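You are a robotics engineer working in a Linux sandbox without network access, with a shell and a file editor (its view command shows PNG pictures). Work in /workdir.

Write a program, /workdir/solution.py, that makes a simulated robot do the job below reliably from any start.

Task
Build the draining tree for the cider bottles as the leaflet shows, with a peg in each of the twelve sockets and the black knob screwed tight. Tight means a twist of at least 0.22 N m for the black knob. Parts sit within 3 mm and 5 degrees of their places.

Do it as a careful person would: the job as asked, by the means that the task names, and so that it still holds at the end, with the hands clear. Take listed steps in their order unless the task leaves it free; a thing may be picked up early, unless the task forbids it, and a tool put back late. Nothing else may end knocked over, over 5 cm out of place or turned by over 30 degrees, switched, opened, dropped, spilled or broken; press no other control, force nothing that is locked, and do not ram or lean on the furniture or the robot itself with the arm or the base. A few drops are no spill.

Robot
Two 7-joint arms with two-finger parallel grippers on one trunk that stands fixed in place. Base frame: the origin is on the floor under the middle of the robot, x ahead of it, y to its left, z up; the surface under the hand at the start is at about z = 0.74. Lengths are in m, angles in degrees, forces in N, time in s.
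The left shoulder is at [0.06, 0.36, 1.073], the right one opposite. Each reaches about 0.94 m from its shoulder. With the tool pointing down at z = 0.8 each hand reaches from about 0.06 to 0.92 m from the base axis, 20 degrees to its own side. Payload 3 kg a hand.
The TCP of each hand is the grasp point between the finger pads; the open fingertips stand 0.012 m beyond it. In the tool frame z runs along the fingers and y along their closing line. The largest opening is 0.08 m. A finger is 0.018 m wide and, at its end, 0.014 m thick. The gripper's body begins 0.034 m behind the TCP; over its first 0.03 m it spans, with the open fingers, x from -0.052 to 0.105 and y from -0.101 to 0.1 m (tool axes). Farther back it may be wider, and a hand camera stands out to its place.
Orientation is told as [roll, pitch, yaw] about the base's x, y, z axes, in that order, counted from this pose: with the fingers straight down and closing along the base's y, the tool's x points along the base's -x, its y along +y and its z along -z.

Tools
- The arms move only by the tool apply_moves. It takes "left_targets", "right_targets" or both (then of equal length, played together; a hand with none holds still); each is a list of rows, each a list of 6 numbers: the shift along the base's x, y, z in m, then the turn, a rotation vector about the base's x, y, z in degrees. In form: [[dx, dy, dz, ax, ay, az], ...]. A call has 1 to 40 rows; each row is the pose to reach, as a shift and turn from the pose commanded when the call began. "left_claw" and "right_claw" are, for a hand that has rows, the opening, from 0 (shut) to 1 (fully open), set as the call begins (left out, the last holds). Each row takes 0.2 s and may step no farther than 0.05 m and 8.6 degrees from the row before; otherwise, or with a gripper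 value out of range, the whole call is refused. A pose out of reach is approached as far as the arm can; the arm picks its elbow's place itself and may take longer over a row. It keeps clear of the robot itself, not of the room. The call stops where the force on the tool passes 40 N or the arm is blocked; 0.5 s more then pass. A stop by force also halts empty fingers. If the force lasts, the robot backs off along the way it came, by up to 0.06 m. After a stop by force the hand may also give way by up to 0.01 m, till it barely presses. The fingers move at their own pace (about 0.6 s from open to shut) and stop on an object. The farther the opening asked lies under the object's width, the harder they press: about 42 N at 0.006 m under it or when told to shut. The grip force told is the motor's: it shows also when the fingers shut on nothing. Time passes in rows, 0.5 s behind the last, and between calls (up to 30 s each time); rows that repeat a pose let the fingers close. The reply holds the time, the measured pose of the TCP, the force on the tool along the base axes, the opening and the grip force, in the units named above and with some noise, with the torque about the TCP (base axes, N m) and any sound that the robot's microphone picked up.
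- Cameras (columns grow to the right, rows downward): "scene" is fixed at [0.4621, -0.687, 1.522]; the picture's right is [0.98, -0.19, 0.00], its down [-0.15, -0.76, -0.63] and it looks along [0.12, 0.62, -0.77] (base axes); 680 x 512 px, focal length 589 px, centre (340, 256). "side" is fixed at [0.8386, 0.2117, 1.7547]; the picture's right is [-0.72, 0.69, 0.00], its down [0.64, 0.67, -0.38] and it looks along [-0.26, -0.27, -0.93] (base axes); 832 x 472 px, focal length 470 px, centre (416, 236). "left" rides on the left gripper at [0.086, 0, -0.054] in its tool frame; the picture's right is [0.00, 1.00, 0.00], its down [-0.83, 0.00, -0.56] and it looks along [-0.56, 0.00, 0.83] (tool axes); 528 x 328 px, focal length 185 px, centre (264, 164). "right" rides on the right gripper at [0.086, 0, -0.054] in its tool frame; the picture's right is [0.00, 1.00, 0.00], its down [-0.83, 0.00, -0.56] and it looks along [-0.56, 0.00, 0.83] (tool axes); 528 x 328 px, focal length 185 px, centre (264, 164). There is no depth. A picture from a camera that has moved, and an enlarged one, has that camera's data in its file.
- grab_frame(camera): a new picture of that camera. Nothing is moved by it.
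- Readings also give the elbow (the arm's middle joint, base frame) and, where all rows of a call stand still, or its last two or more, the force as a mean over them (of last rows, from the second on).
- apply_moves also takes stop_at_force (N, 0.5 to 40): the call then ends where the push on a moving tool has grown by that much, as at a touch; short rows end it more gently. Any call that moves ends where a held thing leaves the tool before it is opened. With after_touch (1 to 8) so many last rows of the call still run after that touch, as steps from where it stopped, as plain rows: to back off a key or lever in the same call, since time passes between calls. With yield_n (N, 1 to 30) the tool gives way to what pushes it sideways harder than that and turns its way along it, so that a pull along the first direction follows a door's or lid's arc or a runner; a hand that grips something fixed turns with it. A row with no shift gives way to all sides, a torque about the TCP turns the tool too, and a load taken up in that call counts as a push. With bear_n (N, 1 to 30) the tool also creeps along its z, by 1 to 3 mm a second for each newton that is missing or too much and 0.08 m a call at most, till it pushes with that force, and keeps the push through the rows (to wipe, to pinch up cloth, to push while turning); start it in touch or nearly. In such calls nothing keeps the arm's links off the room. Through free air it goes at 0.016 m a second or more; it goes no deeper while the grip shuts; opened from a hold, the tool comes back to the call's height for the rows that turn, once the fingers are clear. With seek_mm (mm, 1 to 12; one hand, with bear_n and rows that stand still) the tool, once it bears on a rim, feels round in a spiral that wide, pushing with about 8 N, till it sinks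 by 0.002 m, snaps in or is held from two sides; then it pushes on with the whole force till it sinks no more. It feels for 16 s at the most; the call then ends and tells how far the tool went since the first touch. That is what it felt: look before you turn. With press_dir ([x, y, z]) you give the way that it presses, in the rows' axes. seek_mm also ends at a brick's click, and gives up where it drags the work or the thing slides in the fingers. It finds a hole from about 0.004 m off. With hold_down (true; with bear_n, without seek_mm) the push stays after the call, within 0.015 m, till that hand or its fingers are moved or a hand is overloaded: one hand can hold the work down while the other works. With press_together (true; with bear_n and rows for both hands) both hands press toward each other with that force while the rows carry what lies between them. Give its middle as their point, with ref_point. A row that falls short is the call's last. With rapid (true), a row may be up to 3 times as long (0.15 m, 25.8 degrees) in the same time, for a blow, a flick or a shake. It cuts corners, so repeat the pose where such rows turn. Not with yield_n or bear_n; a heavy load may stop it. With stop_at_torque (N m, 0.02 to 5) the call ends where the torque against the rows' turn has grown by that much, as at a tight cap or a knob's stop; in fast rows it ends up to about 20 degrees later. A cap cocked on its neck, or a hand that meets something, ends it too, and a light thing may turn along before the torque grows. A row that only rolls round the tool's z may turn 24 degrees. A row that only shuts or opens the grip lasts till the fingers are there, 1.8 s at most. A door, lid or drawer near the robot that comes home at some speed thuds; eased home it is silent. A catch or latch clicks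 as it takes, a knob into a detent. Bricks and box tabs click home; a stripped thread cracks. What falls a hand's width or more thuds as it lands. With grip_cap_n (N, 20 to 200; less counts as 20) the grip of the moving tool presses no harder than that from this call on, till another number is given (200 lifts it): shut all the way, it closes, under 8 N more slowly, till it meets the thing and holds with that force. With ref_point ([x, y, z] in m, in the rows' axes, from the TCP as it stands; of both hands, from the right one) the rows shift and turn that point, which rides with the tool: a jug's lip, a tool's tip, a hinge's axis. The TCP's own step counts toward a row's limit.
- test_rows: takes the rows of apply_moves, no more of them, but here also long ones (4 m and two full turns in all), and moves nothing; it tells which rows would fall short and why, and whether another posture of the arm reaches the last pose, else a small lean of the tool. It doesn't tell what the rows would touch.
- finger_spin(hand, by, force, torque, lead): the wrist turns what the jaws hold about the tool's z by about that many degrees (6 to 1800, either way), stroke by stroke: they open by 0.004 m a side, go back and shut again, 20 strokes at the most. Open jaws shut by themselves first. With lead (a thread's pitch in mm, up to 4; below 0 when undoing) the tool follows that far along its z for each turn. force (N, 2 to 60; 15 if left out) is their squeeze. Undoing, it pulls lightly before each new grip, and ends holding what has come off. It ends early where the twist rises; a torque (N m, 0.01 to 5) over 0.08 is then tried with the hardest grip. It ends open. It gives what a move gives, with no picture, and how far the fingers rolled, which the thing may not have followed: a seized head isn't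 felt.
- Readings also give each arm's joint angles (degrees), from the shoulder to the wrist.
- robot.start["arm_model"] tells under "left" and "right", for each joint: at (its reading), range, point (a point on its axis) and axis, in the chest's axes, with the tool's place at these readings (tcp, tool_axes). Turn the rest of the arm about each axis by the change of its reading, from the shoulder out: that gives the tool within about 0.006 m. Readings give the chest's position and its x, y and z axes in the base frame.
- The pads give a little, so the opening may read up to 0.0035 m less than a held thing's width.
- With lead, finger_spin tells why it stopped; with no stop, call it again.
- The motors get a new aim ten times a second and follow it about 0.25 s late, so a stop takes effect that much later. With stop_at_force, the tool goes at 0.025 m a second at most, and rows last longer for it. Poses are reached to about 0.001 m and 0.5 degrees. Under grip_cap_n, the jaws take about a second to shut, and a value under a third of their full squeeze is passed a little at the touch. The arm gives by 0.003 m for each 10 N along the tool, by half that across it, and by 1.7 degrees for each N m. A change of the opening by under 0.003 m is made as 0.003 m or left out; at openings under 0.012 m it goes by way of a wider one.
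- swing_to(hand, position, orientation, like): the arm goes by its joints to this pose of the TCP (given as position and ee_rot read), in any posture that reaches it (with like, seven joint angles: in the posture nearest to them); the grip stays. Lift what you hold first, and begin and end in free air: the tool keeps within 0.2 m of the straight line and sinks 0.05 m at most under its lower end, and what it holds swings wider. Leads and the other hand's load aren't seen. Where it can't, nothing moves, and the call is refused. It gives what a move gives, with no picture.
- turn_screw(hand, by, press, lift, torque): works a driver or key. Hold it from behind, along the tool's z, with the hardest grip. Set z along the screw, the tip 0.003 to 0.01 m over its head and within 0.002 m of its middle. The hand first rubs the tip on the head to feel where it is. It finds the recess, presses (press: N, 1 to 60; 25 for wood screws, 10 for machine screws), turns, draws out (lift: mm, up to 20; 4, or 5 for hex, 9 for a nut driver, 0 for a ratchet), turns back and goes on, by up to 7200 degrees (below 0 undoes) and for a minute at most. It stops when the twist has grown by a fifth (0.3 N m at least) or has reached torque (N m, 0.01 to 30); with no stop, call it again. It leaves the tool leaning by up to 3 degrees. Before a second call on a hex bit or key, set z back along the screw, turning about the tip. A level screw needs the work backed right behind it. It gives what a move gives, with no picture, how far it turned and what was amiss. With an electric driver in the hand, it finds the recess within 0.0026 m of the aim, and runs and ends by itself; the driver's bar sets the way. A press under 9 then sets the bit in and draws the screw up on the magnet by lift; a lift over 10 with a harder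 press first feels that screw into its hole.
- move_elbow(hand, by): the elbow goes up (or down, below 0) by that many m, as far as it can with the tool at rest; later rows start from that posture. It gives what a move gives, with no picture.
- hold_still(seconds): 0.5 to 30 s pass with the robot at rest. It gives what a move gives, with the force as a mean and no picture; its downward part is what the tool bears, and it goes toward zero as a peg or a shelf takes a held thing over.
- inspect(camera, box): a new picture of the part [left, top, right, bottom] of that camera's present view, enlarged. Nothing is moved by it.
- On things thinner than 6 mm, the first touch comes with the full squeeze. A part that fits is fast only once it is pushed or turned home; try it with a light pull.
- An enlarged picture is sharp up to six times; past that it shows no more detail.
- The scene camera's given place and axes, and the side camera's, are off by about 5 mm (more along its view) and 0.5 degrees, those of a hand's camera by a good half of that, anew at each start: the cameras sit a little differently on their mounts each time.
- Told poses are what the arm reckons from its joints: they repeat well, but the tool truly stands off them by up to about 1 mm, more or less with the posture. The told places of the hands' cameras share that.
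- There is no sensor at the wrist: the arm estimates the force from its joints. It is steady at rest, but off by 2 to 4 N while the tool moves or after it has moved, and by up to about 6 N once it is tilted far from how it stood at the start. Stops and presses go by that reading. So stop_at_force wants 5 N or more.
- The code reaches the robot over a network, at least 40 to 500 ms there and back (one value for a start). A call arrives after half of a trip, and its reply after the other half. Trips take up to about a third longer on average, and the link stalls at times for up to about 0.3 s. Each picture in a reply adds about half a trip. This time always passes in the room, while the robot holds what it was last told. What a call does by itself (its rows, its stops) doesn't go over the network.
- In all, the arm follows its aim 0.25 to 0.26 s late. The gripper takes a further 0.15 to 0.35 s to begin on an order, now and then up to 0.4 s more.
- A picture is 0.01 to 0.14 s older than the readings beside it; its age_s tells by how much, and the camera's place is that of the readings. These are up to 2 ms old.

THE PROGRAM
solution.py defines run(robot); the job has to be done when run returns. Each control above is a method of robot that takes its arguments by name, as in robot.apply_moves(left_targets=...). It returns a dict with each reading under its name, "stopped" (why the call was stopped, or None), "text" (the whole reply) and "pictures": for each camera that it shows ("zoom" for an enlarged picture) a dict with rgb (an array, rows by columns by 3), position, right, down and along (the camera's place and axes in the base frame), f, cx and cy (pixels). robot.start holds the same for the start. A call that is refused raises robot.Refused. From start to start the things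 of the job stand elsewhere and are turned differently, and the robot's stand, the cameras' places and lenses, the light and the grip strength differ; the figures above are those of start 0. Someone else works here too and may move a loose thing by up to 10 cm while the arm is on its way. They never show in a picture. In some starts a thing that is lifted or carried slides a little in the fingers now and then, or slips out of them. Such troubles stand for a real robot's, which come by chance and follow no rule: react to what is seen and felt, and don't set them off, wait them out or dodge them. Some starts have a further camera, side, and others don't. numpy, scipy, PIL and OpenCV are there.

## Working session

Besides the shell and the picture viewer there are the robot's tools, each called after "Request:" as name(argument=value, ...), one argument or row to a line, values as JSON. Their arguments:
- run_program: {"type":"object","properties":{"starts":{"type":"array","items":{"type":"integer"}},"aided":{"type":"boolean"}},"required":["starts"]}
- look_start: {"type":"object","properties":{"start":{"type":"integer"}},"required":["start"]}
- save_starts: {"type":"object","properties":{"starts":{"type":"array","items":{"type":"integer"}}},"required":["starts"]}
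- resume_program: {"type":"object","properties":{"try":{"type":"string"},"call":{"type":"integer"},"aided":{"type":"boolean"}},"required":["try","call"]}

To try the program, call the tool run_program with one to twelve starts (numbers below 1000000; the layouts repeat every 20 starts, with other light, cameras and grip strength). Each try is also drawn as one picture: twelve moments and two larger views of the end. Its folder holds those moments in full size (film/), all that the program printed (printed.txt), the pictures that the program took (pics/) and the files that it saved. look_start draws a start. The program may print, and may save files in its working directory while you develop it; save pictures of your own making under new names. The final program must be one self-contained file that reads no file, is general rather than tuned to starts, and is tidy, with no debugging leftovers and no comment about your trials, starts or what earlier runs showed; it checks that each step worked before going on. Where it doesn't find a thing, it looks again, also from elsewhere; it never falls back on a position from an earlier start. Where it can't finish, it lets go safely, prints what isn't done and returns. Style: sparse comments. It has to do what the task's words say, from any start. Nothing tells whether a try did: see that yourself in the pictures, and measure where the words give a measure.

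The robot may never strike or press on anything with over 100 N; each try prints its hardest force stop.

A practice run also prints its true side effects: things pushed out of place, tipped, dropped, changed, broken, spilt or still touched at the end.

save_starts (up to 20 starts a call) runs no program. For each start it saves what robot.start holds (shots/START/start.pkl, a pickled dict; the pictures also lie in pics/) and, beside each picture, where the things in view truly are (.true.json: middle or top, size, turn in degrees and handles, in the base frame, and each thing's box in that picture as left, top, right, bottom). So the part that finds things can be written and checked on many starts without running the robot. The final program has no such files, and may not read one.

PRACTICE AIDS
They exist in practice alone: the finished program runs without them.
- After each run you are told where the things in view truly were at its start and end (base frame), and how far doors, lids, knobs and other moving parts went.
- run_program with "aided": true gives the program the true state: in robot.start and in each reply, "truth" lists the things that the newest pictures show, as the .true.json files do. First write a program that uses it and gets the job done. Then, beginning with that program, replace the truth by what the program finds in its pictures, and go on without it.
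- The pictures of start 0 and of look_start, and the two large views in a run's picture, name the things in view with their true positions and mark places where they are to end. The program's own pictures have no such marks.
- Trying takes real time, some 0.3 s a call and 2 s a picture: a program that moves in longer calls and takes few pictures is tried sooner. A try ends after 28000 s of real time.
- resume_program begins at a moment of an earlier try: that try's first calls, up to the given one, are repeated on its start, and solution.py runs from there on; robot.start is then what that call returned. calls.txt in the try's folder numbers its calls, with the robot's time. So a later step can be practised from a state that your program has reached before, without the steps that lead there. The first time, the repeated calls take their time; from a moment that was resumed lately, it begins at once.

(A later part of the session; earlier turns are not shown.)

View /workdir/v/a.jpg

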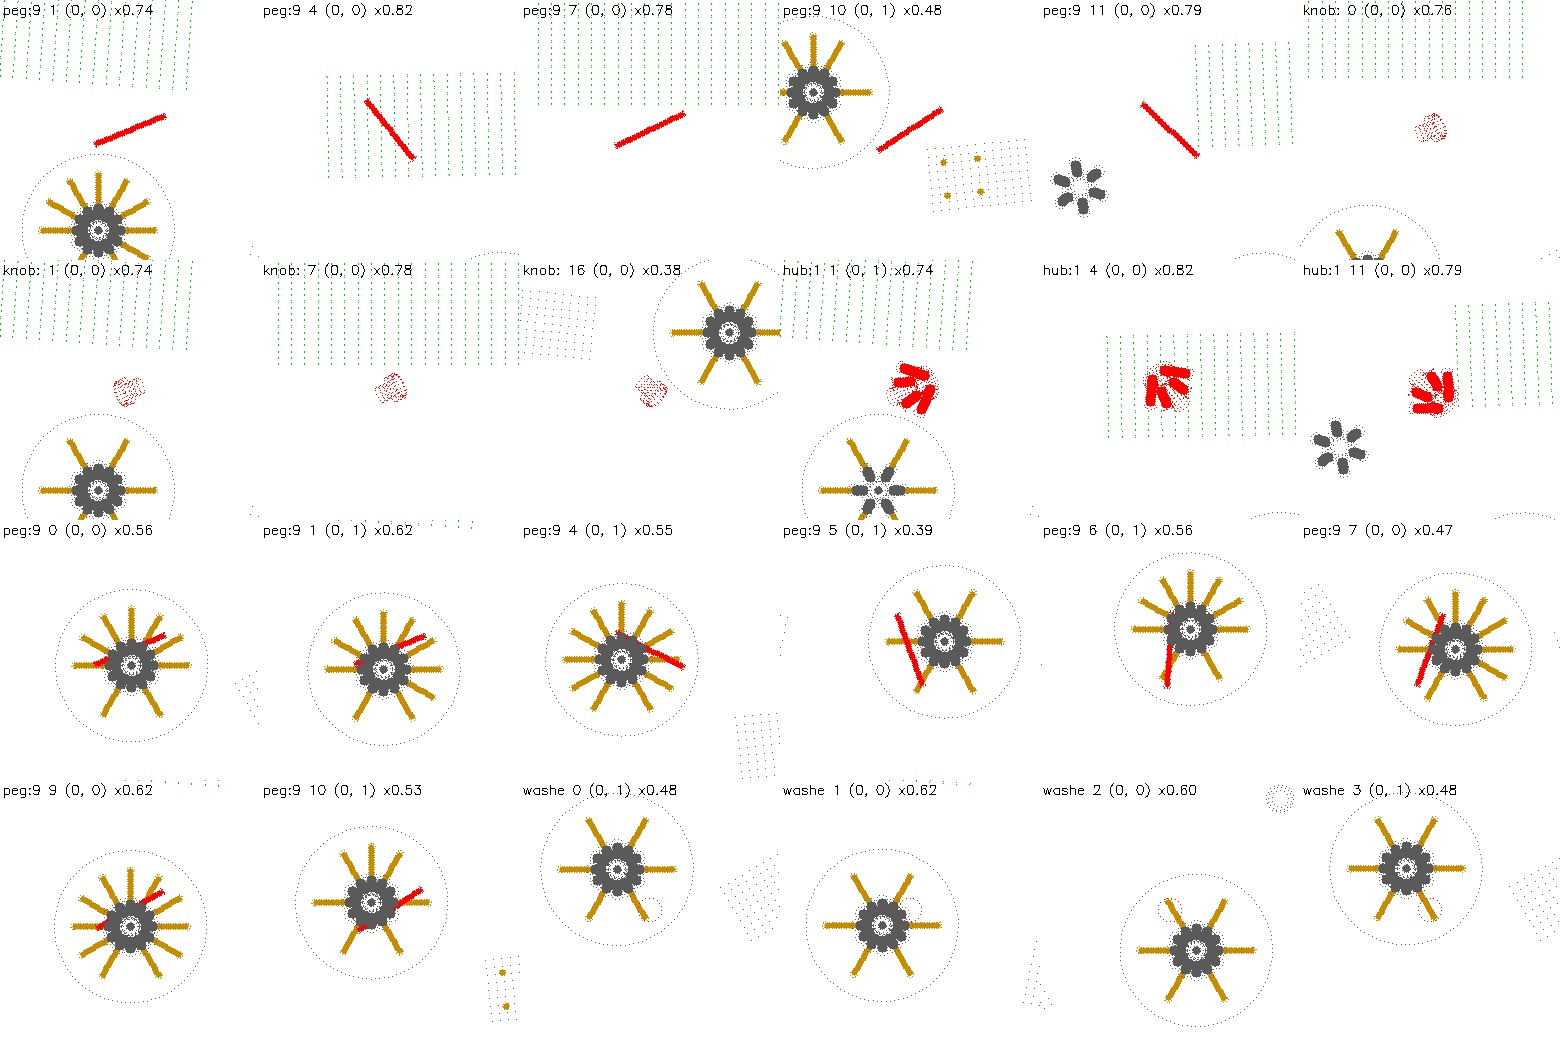

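```bash
cd /workdir && ls && wc -l src/* && cat mk.sh && cat src/a_math.py src/b_shapes.py
```

```text
__pycache__
b_fall.py
b_fall2.py
b_fall3.py
b_hold.py
b_hold2.py
bench.py
crop.py
dbg.py
e1.py
e2.py
e3.py
e4.py
e5.py
ed.py
ex
exp_drop.py
feas.py
knobfit.py
lay
lg.sh
lib.py
mk
mk.sh
mock.py
mont.py
pics
rect.py
rt.py
runs
sh.py
shots
solution.py
src
src_v1
src_v2
start0
t1.py
t10.py
t11.py
t12.py
t13.py
t14.py
t15.py
t16.py
t17.py
t2.py
t3.py
t4.py
t5.py
t6.py
t7.py
t8.py
t9.py
v
v1.png
v1.py
v2.png
   82 src/a_math.py
  246 src/b_shapes.py
  253 src/c_vision.py
  116 src/d_fallen.py
   74 src/k_kin.py
  197 src/l_plan.py
  147 src/m_hand.py
  147 src/n_scene.py
  292 src/o_eyes.py
  274 src/p_job.py
  107 src/z_debug.py
   26 src/z_drop.txt
 1961 total
#!/bin/bash
# mk.sh [final | drop SEED MAX 'dict of chances']
cd /workdir; cat src/[a-y]_*.py > lib.py; cp lib.py solution.py
if [ "$1" != final ]; then cat src/z_debug.py >> solution.py; fi
if [ "$1" = drop ]; then cat src/z_drop.txt >> solution.py; echo "_SEED, _MAX = $2, $3; _P.update($4)" >> solution.py; fi
python3 -m py_compile solution.py
"""Builds the bottle draining tree: hub, six pegs, spacer, hub, washer, knob, six pegs."""
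from collections import namedtuple
from copy import copy
from functools import cached_property

import cv2
import numpy as np
from scipy.ndimage import gaussian_filter1d
from scipy.sparse.csgraph import dijkstra
from scipy.spatial import cKDTree
from scipy.spatial.transform import Rotation

HANDS = ("left", "right")
UP = np.array([0.0, 0.0, 1.0])
DOWNWARD = np.diag([-1.0, 1.0, -1.0])


# ---------------------------------------------------------------- geometry

def unit(v):
    v = np.asarray(v, float)
    return v / np.maximum(np.linalg.norm(v, axis=-1, keepdims=True), 1e-12)


def norm(v):
    return np.linalg.norm(v, axis=-1)


def rot(vector):
    return Rotation.from_rotvec(np.array(vector, float), degrees=True).as_matrix()


def rotvec(R):
    return Rotation.from_matrix(R).as_rotvec(degrees=True)


def pose(p=(0, 0, 0), R=np.eye(3)):
    T = np.eye(4)
    T[:3, :3], T[:3, 3] = R, p
    return T


def inv(T):
    return pose(-T[:3, :3].T @ T[:3, 3], T[:3, :3].T)


def apply(T, points):
    return np.asarray(points, float) @ T[:3, :3].T + T[:3, 3]


def spin(angle):
    return pose(R=rot([0, 0, angle]))


def rise(height):
    return pose([0, 0, height])


def tool(heading, tilt):
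    """Fingers lean by tilt toward heading; a positive tilt lowers the camera's side."""
    return rot([0, 0, heading]) @ rot([0, -tilt, 0]) @ DOWNWARD


def yaw_of(T):
    return np.degrees(np.arctan2(T[1, 0], T[0, 0]))


def lean_of(T):
    return np.degrees(np.arccos(np.clip(T[2, 2], -1, 1)))


def level(T, z):
    return pose([T[0, 3], T[1, 3], z]) @ spin(yaw_of(T))


def along(direction, distances):
    """Shifts by each of the distances, as poses."""
    return np.array([pose(np.asarray(direction) * d) for d in distances])


def wrap(angle, period):
    return (angle + period / 2) % period - period / 2


# ---------------------------------------------------------------- colours

def ramp(value, low, high):
    return np.clip((value - low) / (high - low), 0, 1)


def excess(rgb, a, b):
    return (rgb[..., a] - rgb[..., b]) / (rgb[..., a] + rgb[..., b] + 10)


def red(rgb):
    return ramp(excess(rgb, 0, 1), 0.16, 0.3)


def yellow(rgb):
    return ramp(excess(rgb, 1, 2) - 1.3 * np.abs(excess(rgb, 0, 1)), 0.06, 0.14)


def blue(rgb):
    return ramp(excess(rgb, 2, 1), 0.075, 0.13)


def black(rgb):
    return ramp(rgb.max(-1), 125, 80) * ramp(np.abs(excess(rgb, 0, 2)), 0.14, 0.07)


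def warm(rgb):
    return ramp(excess(rgb, 0, 2), -0.08, 0.02) * ramp(rgb[..., 0], 35, 70)


def enamel(rgb):
    return np.maximum(warm(rgb), ramp(rgb[..., 0], 120, 145))


def wood(rgb):
    return ramp(excess(rgb, 0, 2), 0.07, 0.15) * (1 - red(rgb))


def red_or_wood(rgb):
    return np.maximum(red(rgb), wood(rgb))


def table_colour(rgb):
    return ramp(excess(rgb, 2, 0), 0.03, 0.08)


def any_colour(rgb):
    return np.ones(rgb.shape[:-1], np.float32)


# ---------------------------------------------------------------- shapes

class Shape:
    """A union of cylinders (end, end, radius), boxes (low, high) and bare edges (end, end, way inward).

    alike tells how much the shape's colour just outside an edge speaks against that edge,
    rough how far the true edge may lie from the shape's.
    """

    def __init__(self, colour, cylinders=(), boxes=(), edges=(), spacing=0.0015, alike=1.0, rough=0.0005):
        self.colour, self.spacing, self.alike, self.rough = colour, spacing, alike, rough
        self.edges = np.array(edges, float)
        self.cylinders = [(np.array(a, float), np.array(b, float), r) for a, b, r in cylinders]
        self.boxes = [(np.array(a, float), np.array(b, float)) for a, b in boxes]

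    @cached_property
    def middle(self):
        return (self.balls[:, :3].min(0) + self.balls[:, :3].max(0)) / 2

    @cached_property
    def radius(self):
        return (norm(self.balls[:, :3] - self.middle) + self.balls[:, 3]).max() + 0.001

    @cached_property
    def balls(self):
        """Rows of (x, y, z, radius) that stand for the shape as an obstacle."""
        rows = []
        for a, b, r in self.cylinders:
            axis, length = unit(b - a), norm(b - a)
            e1 = unit(np.cross(axis, [0.3, 1, 0]))
            t = np.linspace(0, 2 * np.pi, int(1000 * r) + 2, endpoint=False)[:, None]
            ring = r * (np.cos(t) * e1 + np.sin(t) * np.cross(axis, e1))
            steps = int(length / 0.007) + 2
            if r < 0.01:
                rows += [[*(a + d * axis), r] for d in np.linspace(r, length - r, steps)]
            for centre in np.linspace(a, b, 2 if r < 0.01 else steps):
                rows += [[*p, 0] for p in centre + ring]
        for low, high in self.boxes:
            ticks = [np.linspace(a, b, int((b - a) / (4 * self.spacing)) + 2) for a, b in zip(low, high)]
            rows += [[*p, 0] for p in np.stack(np.meshgrid(*ticks), -1).reshape(-1, 3)]
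        return np.array(rows)

    def hits(self, eye, rays):
        """Distance at which each ray enters the shape."""
        first = np.full(len(rays), np.inf)
        for a, b, r in self.cylinders:
            axis, w = unit(b - a), eye - a
            h, rate = w @ axis, rays @ axis + 1e-12
            square, half = np.maximum(1 - rate ** 2, 1e-12), rays @ w - rate * h
            root = np.sqrt(np.maximum(half ** 2 - square * (w @ w - h * h - r * r), 0))
            caps = np.stack([-h / rate, (norm(b - a) - h) / rate])
            enter = np.maximum((-half - root) / square, caps.min(0))
            leave = np.minimum((-half + root) / square, caps.max(0))
            first = np.where((enter < leave) & (leave > 0), np.minimum(first, enter), first)
        for low, high in self.boxes:
            t = (np.stack([low, high])[:, None] - eye) / (rays + 1e-12)
            enter, leave = t.min(0).max(1), t.max(0).min(1)
            first = np.where((enter < leave) & (leave > 0), np.minimum(first, enter), first)
        return first

    def outline(self, eye):
        """Points of the silhouette seen from eye, and the way outward at each."""
        points, tangents, inner = [], [], []

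        def line(a, b, inside):
            n = np.clip(int(norm(b - a) / self.spacing), 1, 24)
            points.append(a + (np.arange(n)[:, None] + 0.5) / n * (b - a))
            tangents.append(np.tile(b - a, (n, 1)))
            inner.append(points[-1] + inside)

        for a, b, r in self.cylinders:
            axis = unit(b - a)
            w = eye - a - (eye - a) @ axis * axis + 1e-9
            e1 = unit(w)
            e2 = np.cross(axis, e1)
            c = min(r / norm(w), 1)
            for side in (1, -1):
                out = r * (c * e1 + side * np.sqrt(1 - c * c) * e2)
                line(a + out, b + out, -out)
            t = np.linspace(0, 2 * np.pi, int(2 * np.pi * r / self.spacing) + 6, endpoint=False)[:, None]
            for end in (a, b):
                points.append(end + r * (np.cos(t) * e1 + np.sin(t) * e2))
                tangents.append(np.cos(t) * e2 - np.sin(t) * e1)
                inner.append(np.tile(end, (len(t), 1)))
        for low, high in self.boxes:
            for k, i, j in np.ndindex(3, 2, 2):
                a = low + (high - low) * np.roll([0, i, j], k)
                b = low + (high - low) * np.roll([1, i, j], k)
                line(a, b, (low + high - a - b) / 2)
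        for edge in self.edges:
            line(*edge)
        points, tangents, inner = map(np.vstack, (points, tangents, inner))
        out = unit(np.cross(tangents, points - eye))
        out *= np.sign(((points - inner) * out).sum(1, keepdims=True))
        keep = np.isinf(self.hits(eye, unit(points + 0.0002 * out - eye)))
        keep &= np.isinf(self.hits(eye, unit(points + 0.001 * out - eye)))
        return points[keep], out[keep]


def upright(*steps):
    return [((0, 0, low), (0, 0, high), r) for low, high, r in steps]


TABLE = 0.74
BOSS_TOP, SHOULDER, ROD_TOP = 0.030, 0.2125, 0.232
DISH_FLOOR, BLOCK = 0.0078, np.array([0.07, 0.044, 0.03])
PEG_LENGTH, SOCKET_DEPTH = 0.11, 0.030
HEIGHTS = {"hub": 0.066, "spacer": 0.045, "washer": 0.010, "knob": 0.034}
LEAFLET_LEAN = pose(R=rot([0, 28.5, 0]))
SOCKETS = [spin(60 * k) @ pose([0.0363, 0, 0.0342], rot([0, 35, 0])) for k in range(6)]
HOLES = [pose([x, y, 0.004]) for x in (-0.048, 0, 0.048) for y in (-0.024, 0.024)]

SHAPES = {
    "hub": Shape(red, upright((0, 0.066, 0.0129), (0, 0.005, 0.025))
                 + [(apply(S, [0, 0, -0.034]), S[:3, 3], 0.0083) for S in SOCKETS]),
    "spacer": Shape(blue, upright((0, 0.045, 0.013))),
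    "washer": Shape(yellow, upright((0, 0.010, 0.017))),
    "knob": Shape(black, upright((0, 0.0192, 0.0119), (0.0192, 0.0318, 0.0194), (0.0318, 0.034, 0.017)), rough=0.0011),
    "peg": Shape(wood, upright((0.0017, 0.1083, 0.005), (0, PEG_LENGTH, 0.0037)), alike=0.6),
    "dish": Shape(enamel, upright((0.021, 0.022, 0.1088)), spacing=0.005),
    "rod": Shape(any_colour, upright((BOSS_TOP, SHOULDER, 0.006), (SHOULDER, 0.2315, 0.004)), alike=0),
    "block": Shape(wood, boxes=[(BLOCK * [-1, -1, 0], BLOCK)], spacing=0.003),
    "leaflet": Shape(warm, boxes=[((-0.001, -0.21, 0), (0.001, 0.21, 0.3))], spacing=0.005),
}


def mirrored(boxes):
    return boxes + [((a[0], -b[1], a[2]), (b[0], -a[1], b[2])) for a, b in boxes]


PAD_CORNERS = np.array([[8.7, 0, 9.0], [8.7, 9.33, 9.0], [8.7, 9.33, -6.05],
                        [8.7, 8.17, -6.05], [-8.7, 8.17, -6.05], [-8.7, 0, -6.05]]) / 1000


def pads(gap):
    """The straight edges of the black finger pads, as the hand camera sees them."""
    edges = []
    for side in (1, -1):
        c = (PAD_CORNERS + [0, gap / 2, 0]) * [1, side, 1]
        for i, inward in ((0, (0, 0, -1)), (1, (0, -side, 0)), (3, (0, -side, 0)), (4, (1, 0, 0))):
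            edges.append((0.88 * c[i] + 0.12 * c[i + 1], 0.12 * c[i] + 0.88 * c[i + 1], inward))
    return Shape(black, edges=edges, spacing=0.0005)


def gripper(gap):
    y = gap / 2
    fingers = [((-0.009, y, -0.006), (0.009, y + 0.014, 0.012)),
               ((-0.0105, y + 0.005, -0.02), (0.0105, y + 0.022, -0.006)),
               ((-0.0105, y, -0.036), (0.0105, y + 0.027, -0.02))]
    body = [((-0.021, -0.102, -0.11), (0.021, 0.102, -0.034)),
            ((-0.052, -0.015, -0.081), (-0.021, 0.015, -0.044)),
            ((0.021, -0.009, -0.102), (0.078, 0.009, -0.064)),
            ((-0.046, -0.046, -0.26), (0.046, 0.046, -0.105)),
            ((-0.04, -0.1, -0.155), (0.04, 0.1, -0.1))]
    return Shape(any_colour, boxes=mirrored(fingers) + body, spacing=0.05)


Body = namedtuple("Body", "shape T")


class Thing:
    """Something on the table. base is what carries it; askew tells that it doesn't simply stand upright."""

    def __init__(self, kind, T, base=None):
        self.kind, self.shape, self.T, self.base = kind, SHAPES[kind], T, base
        self.askew = self.lost = False
        self.tries = 0

    @property
    def points(self):
        return apply(self.T, self.shape.balls[:, :3])

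    @property
    def middle(self):
        return apply(self.T, self.shape.middle)


def with_pegs(hub, pegs):
    """One shape for a hub and the pegs in it."""
    cylinders = [(*apply(inv(hub.T) @ peg.T, [a, b]), r) for peg in pegs for a, b, r in peg.shape.cylinders]
    return Shape(red_or_wood, hub.shape.cylinders + cylinders, alike=0.6) if pegs else hub.shape


def floor_under(points, things):
    """Height of the table, the dish or the block under each point."""
    floor = np.full(points.shape[:-1], TABLE)
    for thing in things:
        if thing.kind in ("dish", "block") and not thing.lost:
            local = apply(inv(thing.T), points)[..., :2]
            if thing.kind == "dish":
                floor += np.interp(norm(local), [0.095, 0.104, 0.108, 0.109], [DISH_FLOOR, 0.02, 0.02, 0])
            else:
                floor += BLOCK[2] * (np.abs(local) < BLOCK[:2]).all(-1)
    return floor
```

```bash
cd /workdir && cat src/c_vision.py src/d_fallen.py
```

```text
# ---------------------------------------------------------------- pictures

class View:
    """A picture with its camera's pose, and the bodies that may hide things in it."""

    def __init__(self, picture, camera, gain=1.0, blockers=()):
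        self.rgb = np.asarray(picture["rgb"], np.float32) * np.float32(gain)
        self.f, self.centre = picture["f"], np.array([picture["cx"], picture["cy"]])
        self.size = np.array(self.rgb.shape[1::-1])
        self.camera, self.eye, self.blockers = camera, camera[:3, 3], list(blockers)
        self.smooth, self.maps = cv2.GaussianBlur(self.rgb, (0, 0), 0.8), {}

    def project(self, points):
        q = (points - self.eye) @ self.camera[:3, :3]
        return self.centre + self.f * q[..., :2] / np.maximum(q[..., 2:], 1e-4)

    def ray(self, pixels):
        return unit((pixels - self.centre) / self.f @ self.camera[:3, :2].T + self.camera[:3, 2])

    def ground(self, pixels, z):
        rays = self.ray(pixels)
        return self.eye + rays * (z - self.eye[2]) / np.minimum(rays[..., 2:], -1e-3)

    def inside(self, pixels, border=0):
        return ((pixels > border) & (pixels < self.size - border)).all(-1)

    def sees(self, points):
        seen = self.inside(self.project(points), 3)
        rays, distance = unit(points - self.eye), norm(points - self.eye)
        for body in self.blockers:
            eye = apply(inv(body.T), self.eye)
            local = rays @ body.T[:3, :3]
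            near = seen & (norm(np.cross(local, body.shape.middle - eye)) < body.shape.radius)
            if near.any():
                seen[near] = body.shape.hits(eye, local[near]) > distance[near]
        return seen

    def overlooks(self, points):
        """Whether the camera looks down on the points steeply enough to tell their place."""
        return unit(self.eye - points)[..., 2] > 0.45

    def without(self, *things):
        view = copy(self)
        view.blockers = [b for b in self.blockers if not any(b is t for t in things)]
        return view

    def colour_map(self, colour):
        if colour not in self.maps:
            self.maps[colour] = colour(self.smooth).astype(np.float32)
        return self.maps[colour]

    def outline(self, shape, T):
        points, out = shape.outline(apply(inv(T), self.eye))
        seen = self.sees(apply(T, points + 0.001 * out)) & self.sees(apply(T, points - 0.001 * out))
        return points[seen], out[seen]

    def lattice(self):
        return np.stack(np.meshgrid(*[np.arange(2, n, 4.0) for n in self.size]), -1)

    def coverage(self, colour):
        """The colour map, and which of its pixels aren't hidden."""
        points = self.ground(self.lattice(), TABLE + 0.002)
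        seen = self.sees(points.reshape(-1, 3)).reshape(points.shape[:2])
        return self.colour_map(colour), cv2.resize(seen.astype(np.float32), tuple(self.size))


def sample(image, pixels):
    pixels = np.clip(pixels - 0.5, -10, 5000).astype(np.float32)
    return cv2.remap(image, pixels[..., 0], pixels[..., 1], cv2.INTER_LINEAR, borderMode=cv2.BORDER_REPLICATE)


def contrast(a, b):
    """From 0 to 1: how plainly two colours differ."""
    difference = np.square(a - b).sum(-1)
    return difference / (difference + np.square(0.04 * (a + b).sum(-1) / 2 + 5))


def vote(views, shape, T, shifts, band):
    """For each shift of the pose: how well the shape's colour ends in an edge at its outline."""
    total, count = np.zeros(len(shifts)), 0
    for view in views:
        points, out = view.outline(shape, T)
        if len(points):
            every = slice(None, None, 1 + len(points) // 170)
            inner, outer = (view.project(apply(T, (points + b * out)[every]) + shifts[:, None]) for b in (-band, band))
            colour = view.colour_map(shape.colour)
            edge = contrast(sample(view.smooth, inner), sample(view.smooth, outer))
            total += (sample(colour, inner) * (1 + edge) - shape.alike * sample(colour, outer)).sum(1) / 2
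            count += inner.shape[1]
    return total / (count + 10)


def sweep(views, shape, poses, shifts, band=0.002, penalty=0.0):
    """The best of the poses and shifts, and its vote."""
    votes = np.array([vote(views, shape, T, shifts, band) for T in poses]) - penalty
    i, j = np.unravel_index(votes.argmax(), votes.shape)
    return pose(shifts[j]) @ poses[i], votes[i, j]


def grid(reach, step, a=(1, 0, 0), b=(0, 1, 0)):
    t = np.arange(-round(reach / step), round(reach / step) + 1) * step
    return (t[:, None, None] * np.array(a) + t[None, :, None] * np.array(b)).reshape(-1, 3)


def find_edges(view, shape, pixels, normals, reach):
    """How far along each normal the shape's edge lies, and whether there is one."""
    step, pad = 0.5, 8
    t = np.arange(-int(reach / step) - pad, int(reach / step) + pad + 1) * step
    lines = pixels[:, None] + t[:, None] * normals[:, None]
    across = normals[:, None, ::-1] * [1, -1]
    profile = sum(sample(view.rgb, lines + k * across) for k in (-1.2, 0, 1.2)) / 3
    slope = norm(gaussian_filter1d(profile, 1.0 / step, axis=1, order=1)) / step
    colour = shape.colour(gaussian_filter1d(profile, 0.7 / step, axis=1))
    score = np.sqrt(slope) * (0.3 + 0.7 * np.maximum(np.roll(colour, 5, 1) - shape.alike * np.roll(colour, -5, 1), 0))
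    score *= (slope >= np.roll(slope, 1, 1)) & (slope > np.roll(slope, -1, 1)) & (slope > 1.5)
    score *= 1 - 0.5 * (t / t[-1]) ** 2
    i, j = np.arange(len(pixels)), score[:, pad:-pad].argmax(1) + pad
    a, b, c = slope[i, j - 1], slope[i, j], slope[i, j + 1]
    return t[j] + step * 0.5 * (a - c) / np.minimum(a - 2 * b + c, -1e-6), score[i, j] > 0.5


def fit(views, parts, sigma, frame, reaches=(0.003, 0.002, 0.001, 0.0006)):
    """Moves the (shape, pose) parts as one, about frame, till their outlines lie on the edges.

    sigma tells how far they may shift (m) and turn (degrees). Returns the motion and the
    share of the visible outline that lies on an edge.
    """
    def motion(z):
        return frame @ pose(z[:3] * sigma[:3], rot(z[3:] * sigma[3:])) @ inv(frame)

    sigma, z = np.array(sigma, float), np.zeros(6)
    for reach in reaches:
        M, nudged = motion(z), [motion(z + 1e-3 * e) for e in np.eye(6)]
        gaps, slopes, slack, wanted = [], [], [], 0
        for view in views:
            for shape, T in parts:
                points, out = view.outline(shape, M @ T)
                if len(points) == 0:
                    continue
                pixels = view.project(apply(M @ T, points))
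                normals = unit(view.project(apply(M @ T, points + 1e-4 * out)) - pixels)
                scale = view.f / np.median(norm(apply(M @ T, points) - view.eye))
                offset, found = find_edges(view, shape, pixels, normals, max(2.0, reach * scale))
                moved = np.stack([view.project(apply(N @ T, points)) - pixels for N in nudged], 2)
                slopes.append((moved * normals[..., None]).sum(1)[found] / 1e-3)
                gaps.append(offset[found])
                slack.append(np.full(found.sum(), max(1.0, shape.rough * scale)))
                wanted += len(points)
        if sum(map(len, gaps)) < 8:
            return M, 0.0
        gaps, J, slack = np.concatenate(gaps), np.vstack(slopes), np.concatenate(slack)
        step = np.zeros(6)
        for _ in range(8):
            error = J @ step - gaps
            spread = max(0.4, 1.48 * np.median(np.abs(error)))
            weight = 1 / (1 + (error / (1.5 * spread)) ** 2) ** 2 / (8 * spread ** 2)
            step = np.linalg.solve(J.T @ (weight[:, None] * J) + np.eye(6), J.T @ (weight * gaps) - z)
        z = z + step
    return motion(z), (np.abs(J @ step - gaps) < slack).sum() / max(wanted, 30)


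MOUNT = pose([0.086, 0, -0.054], rot([0, -34.2, 0]) @ rot([0, 0, 90]))


def mount_from_pads(picture, gap, gain):
    """The hand camera's pose in the tool frame, and how well the finger pads bear it out."""
    view = View(picture, MOUNT, gain)
    flat = grid(0.01, 0.001, MOUNT[:3, 0], MOUNT[:3, 1])
    shifts = np.vstack([flat + d * MOUNT[:3, 2] for d in np.arange(-0.012, 0.0121, 0.0015)])
    T, _ = sweep([view], pads(gap), [np.eye(4)], shifts, 0.001)
    M, share = fit([view], [(pads(gap), T)], [0.003] * 3 + [0.2] * 3, MOUNT, (0.0015, 0.001, 0.0006, 0.0005))
    return inv(M @ T) @ MOUNT, share


# ---------------------------------------------------------------- searching the table

CELL = 0.004
FLOOR = np.stack(np.meshgrid(np.arange(0.15, 1.2, CELL), np.arange(-0.8, 0.85, CELL), [0.0], indexing="ij"), -1)[:, :, 0]
TABLE_COLOUR = np.array([85.0, 105.0, 118.0])
TABLE_SIZE = np.array([0.7, 1.25])

# height and radius of the patch of colour, yaws to try, width of the band across the outline
Looks = namedtuple("Looks", "height radius yaws band")
LOOKS = {
    "dish": Looks(0.02, 0.105, [0], 0.006),
    "block": Looks(0.03, 0.05, range(0, 180, 6), 0.004),
    "hub": Looks(0.03, 0.03, range(0, 60, 10), 0.003),
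    "spacer": Looks(0.025, 0.014, [0], 0.003),
    "washer": Looks(0.008, 0.016, [0], 0.003),
    "knob": Looks(0.025, 0.019, [0], 0.003),
}


def white_balance(view):
    points = grid(0.2, 0.02, (1, 0, 0), (0, 2, 0)) + [0.65, 0, TABLE]
    rgb = sample(view.rgb, view.project(points[view.sees(points)])[None])[0]
    cool = excess(rgb, 2, 0)
    return TABLE_COLOUR / np.median(rgb[cool >= np.median(cool)], 0)


def plan_view(views, colour, height):
    """The colour's strength over the table's cells, as far as the views show them."""
    total, weight = 0, 1e-3
    for view in views:
        pixels = view.project(FLOOR + (TABLE + height) * UP)
        strength, seen = (sample(m, pixels) for m in view.coverage(colour))
        seen *= view.inside(pixels)
        total, weight = total + strength * seen, weight + seen
    return total / weight


def table_bounds(views):
    top = plan_view(views, table_colour, 0) > 0.5
    rows, columns = (np.flatnonzero(n > 0.08 * n.max()) for n in (top.sum(1), top.sum(0)))
    low, high = FLOOR[rows[0], columns[0], :2], FLOOR[rows[-1], columns[-1], :2]
    return low, np.maximum(high, low + TABLE_SIZE)


def patches(views, colour, height, radius, allowed, count):
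    """Centres of the strongest patches of that colour and size."""
    strength = plan_view(views, colour, height).astype(np.float32)
    sigma = 0.6 * radius / CELL
    peaks = cv2.GaussianBlur(strength, (0, 0), sigma) - cv2.GaussianBlur(strength, (0, 0), 1.7 * sigma)
    peaks *= allowed
    for _ in range(count):
        best = np.unravel_index(peaks.argmax(), peaks.shape)
        if peaks[best] < 0.03:
            return
        yield FLOOR[best] + TABLE * UP
        peaks *= norm(FLOOR - FLOOR[best]) > 1.2 * radius


def search(views, kind, allowed, count=5):
    """Places where a thing of that kind may stand, as (vote, pose), the likeliest first."""
    shape, looks, found = SHAPES[kind], LOOKS[kind], []
    for centre in patches(views, shape.colour, looks.height, looks.radius, allowed, count):
        shifts = grid(0.012 + looks.radius / 3, looks.band * 0.7)
        T, score = sweep(views, shape, [pose(centre) @ spin(a) for a in looks.yaws], shifts, looks.band)
        found.append((score, T))
    return sorted(found, key=lambda f: -f[0])


def search_leaflet(views, far_edge):
    found, shape = [], SHAPES["leaflet"]
    for x in far_edge - np.array([0.18, 0.3, 0.42]):
        for y in np.arange(-0.36, 0.4, 0.12):
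            poses = [pose([x, y, TABLE]) @ spin(a) @ LEAFLET_LEAN for a in range(-20, 21, 5)]
            found.append(sweep(views, shape, poses, grid(0.06, 0.012), 0.012))
    T = max(found, key=lambda f: f[1])[0]
    return sweep(views, shape, [T @ inv(LEAFLET_LEAN) @ spin(a) @ LEAFLET_LEAN for a in range(-4, 5)],
                 grid(0.024, 0.004), 0.004)


# ---------------------------------------------------------------- searching for fallen parts

RESTING_LEANS = {"hub": (0, 25, 66, 125, 180), "spacer": (0, 90), "washer": (0, 25, 90), "knob": (0, 70, 90, 180)}
LOOSELY = [0.003, 0.003, 0.003, 6, 6, 6]
NARROWLY = [0.0007, 0.0007, 0.0007, 0.5, 0.5, 0.5]


def lying(kind, lean, roll=0):
    """The pose of a part that leans by that much, with its middle over the origin and its lowest point at zero."""
    shape = SHAPES[kind]
    T = pose(R=rot([0, lean, 0])) @ spin(roll) @ pose(-shape.middle)
    return rise(-(apply(T, shape.balls[:, :3])[:, 2] - shape.balls[:, 3]).min()) @ T


def floors(things):
    return [t for t in things if t.kind in ("dish", "block")]


def open_ground(view, things):
    """Which pixels show the table, the dish or the top of a block, with a margin."""
    pixels = view.lattice()
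    points = view.ground(pixels, TABLE + BLOCK[2] + 0.001)
    low = floor_under(points, things) < TABLE + BLOCK[2]
    points[low] = view.ground(pixels[low], TABLE + 0.002)
    seen = view.without(*[t for t in things if t.kind == "dish"]).sees(points.reshape(-1, 3)).reshape(low.shape)
    margin = int(0.0055 * view.f / (view.eye[2] - TABLE)) + 1
    return cv2.erode(cv2.resize(seen.astype(np.float32), tuple(view.size)), np.ones((2 * margin + 1,) * 2))


def bar_vote(view, shown, centres, axes):
    """For each centre and axis: how much the picture there looks like a wooden bar of a peg's size."""
    points = centres[:, None] + np.arange(-0.07, 0.071, 0.01)[:, None] * axes[:, None]
    across = unit(np.cross(axes, centres - view.eye))[:, None]
    a, b, c, d = (sample(view.smooth, view.project(points + s * across)) for s in (-0.0075, -0.0025, 0.0025, 0.0075))
    pixels = view.project(points)
    seen = sample(shown, pixels) * view.inside(pixels)
    bar = seen * wood((b + c) / 2) * np.minimum(contrast(a, b), contrast(c, d)) + 0.25 * (1 - seen)
    return bar @ np.pad(np.ones(11), 2, constant_values=-0.7) / 11


def bars(view, shown, allowed, count):
    """The ends of the plainest wooden bars over the allowed cells, as pixels."""
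    cells = FLOOR + (TABLE + 0.012) * UP
    pixels = view.project(cells)
    cells = cells[allowed & (sample(view.colour_map(wood) * shown, pixels) > 0.5) & view.inside(pixels)][:30000]
    if len(cells) == 0:
        return
    axes = np.array([spin(a)[:3, 0] for a in range(0, 180, 5)])
    votes = np.array([bar_vote(view, shown, cells, np.tile(axis, (len(cells), 1))) for axis in axes])
    for _ in range(count):
        i, j = np.unravel_index(votes.argmax(), votes.shape)
        yield view.project(cells[j] + np.outer([-0.05, 0.05], axes[i]))
        offset = cells - cells[j]
        votes[np.ix_(np.abs(axes @ axes[i]) > 0.9, (norm(offset) < 0.06) & (norm(np.cross(offset, axes[i])) < 0.01))] = 0


def fallen_pegs(views, allowed, things):
    """Poses that a fallen peg may have, as (vote, pose). Each bar in the last view is tried at many heights."""
    shown = [open_ground(view, things) for view in views]
    heights = TABLE + np.arange(0.005, 0.06, 0.003)
    for ends in bars(views[-1], shown[-1], allowed, 12):
        a, b = (views[-1].ground(end, heights[:, None]) for end in ends)
        axes = unit(b[None] - a[:, None]).reshape(-1, 3)
        centres = ((a[:, None] + b[None]).reshape(-1, 1, 3) / 2
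                   + np.arange(-0.03, 0.031, 0.005)[:, None] * axes[:, None]).reshape(-1, 3)
        axes = np.repeat(axes, 13, 0)
        points = centres[:, None] + np.linspace(-0.05, 0.05, 21)[:, None] * axes[:, None]
        air = points[..., 2] - floor_under(points, things) - 0.005
        votes = np.mean([bar_vote(view, s, centres, axes) for view, s in zip(views, shown)], 0)
        votes -= 30 * np.maximum(-air.min(1) - 0.002, 0) + 4 * np.maximum(air[:, :11].min(1), air[:, 10:].min(1)).clip(0)
        k = votes.argmax()
        level_axis = unit(np.cross(UP, axes[k]))
        R = np.column_stack([np.cross(level_axis, axes[k]), level_axis, axes[k]])
        yield votes[k], pose(centres[k], R) @ rise(-PEG_LENGTH / 2)


def fallen_parts(views, kind, allowed, things):
    """Poses that a fallen part may have, as (vote, pose): the best for each way of lying."""
    shape, looks = SHAPES[kind], LOOKS[kind]
    views = [view.without(*floors(things)) for view in views]
    for centre in patches(views, shape.colour, looks.height, looks.radius, allowed, 4):
        shifts = grid(0.012 + looks.radius / 3, 0.003)
        shifts[:, 2] = floor_under(centre + shifts, things) - TABLE
        for lean in RESTING_LEANS[kind]:
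            headings = range(0, 360, 20) if lean % 180 else looks.yaws
            poses = [pose(centre) @ spin(a) @ lying(kind, lean, 30) for a in headings]
            T, score = sweep(views, shape, poses, shifts, looks.band)
            yield score, T


def search_fallen(views, kind, allowed, things):
    found = fallen_pegs(views, allowed, things) if kind == "peg" else fallen_parts(views, kind, allowed, things)
    return sorted(found, key=lambda f: -f[0])


def fit_freely(views, shape, poses):
    """Fits from each of the poses in all six ways. Returns the best pose and how well the views bear it out."""
    results = []
    for T in poses:
        T = fit(views, [(shape, T)], LOOSELY, pose(apply(T, shape.middle)))[0] @ T
        shares = [fit([view], [(shape, T)], NARROWLY, pose(apply(T, shape.middle)), (0.0015, 0.0006))[1] for view in views]
        results.append((T, np.mean(shares)))
    return max(results, key=lambda r: r[1])


def rest_on_floor(shape, T, things):
    """Takes up small errors of a fitted pose: the part neither floats nor sinks in, and lies flat if it nearly does."""
    middle, axis = apply(T, shape.middle), T[:3, 2]
    for flat in (unit(axis * [1, 1, 0]), np.sign(axis[2]) * UP):
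        if flat @ axis > np.cos(np.radians(3 if shape is SHAPES["peg"] else 7)):
            T = pose(middle, rot(np.degrees(np.cross(axis, flat))) @ T[:3, :3]) @ pose(-shape.middle)
    points = apply(T, shape.balls[:, :3])
    air = (points[:, 2] - shape.balls[:, 3] - floor_under(points, things)).min()
    return rise(-air) @ T if abs(air) < 0.004 else T
```

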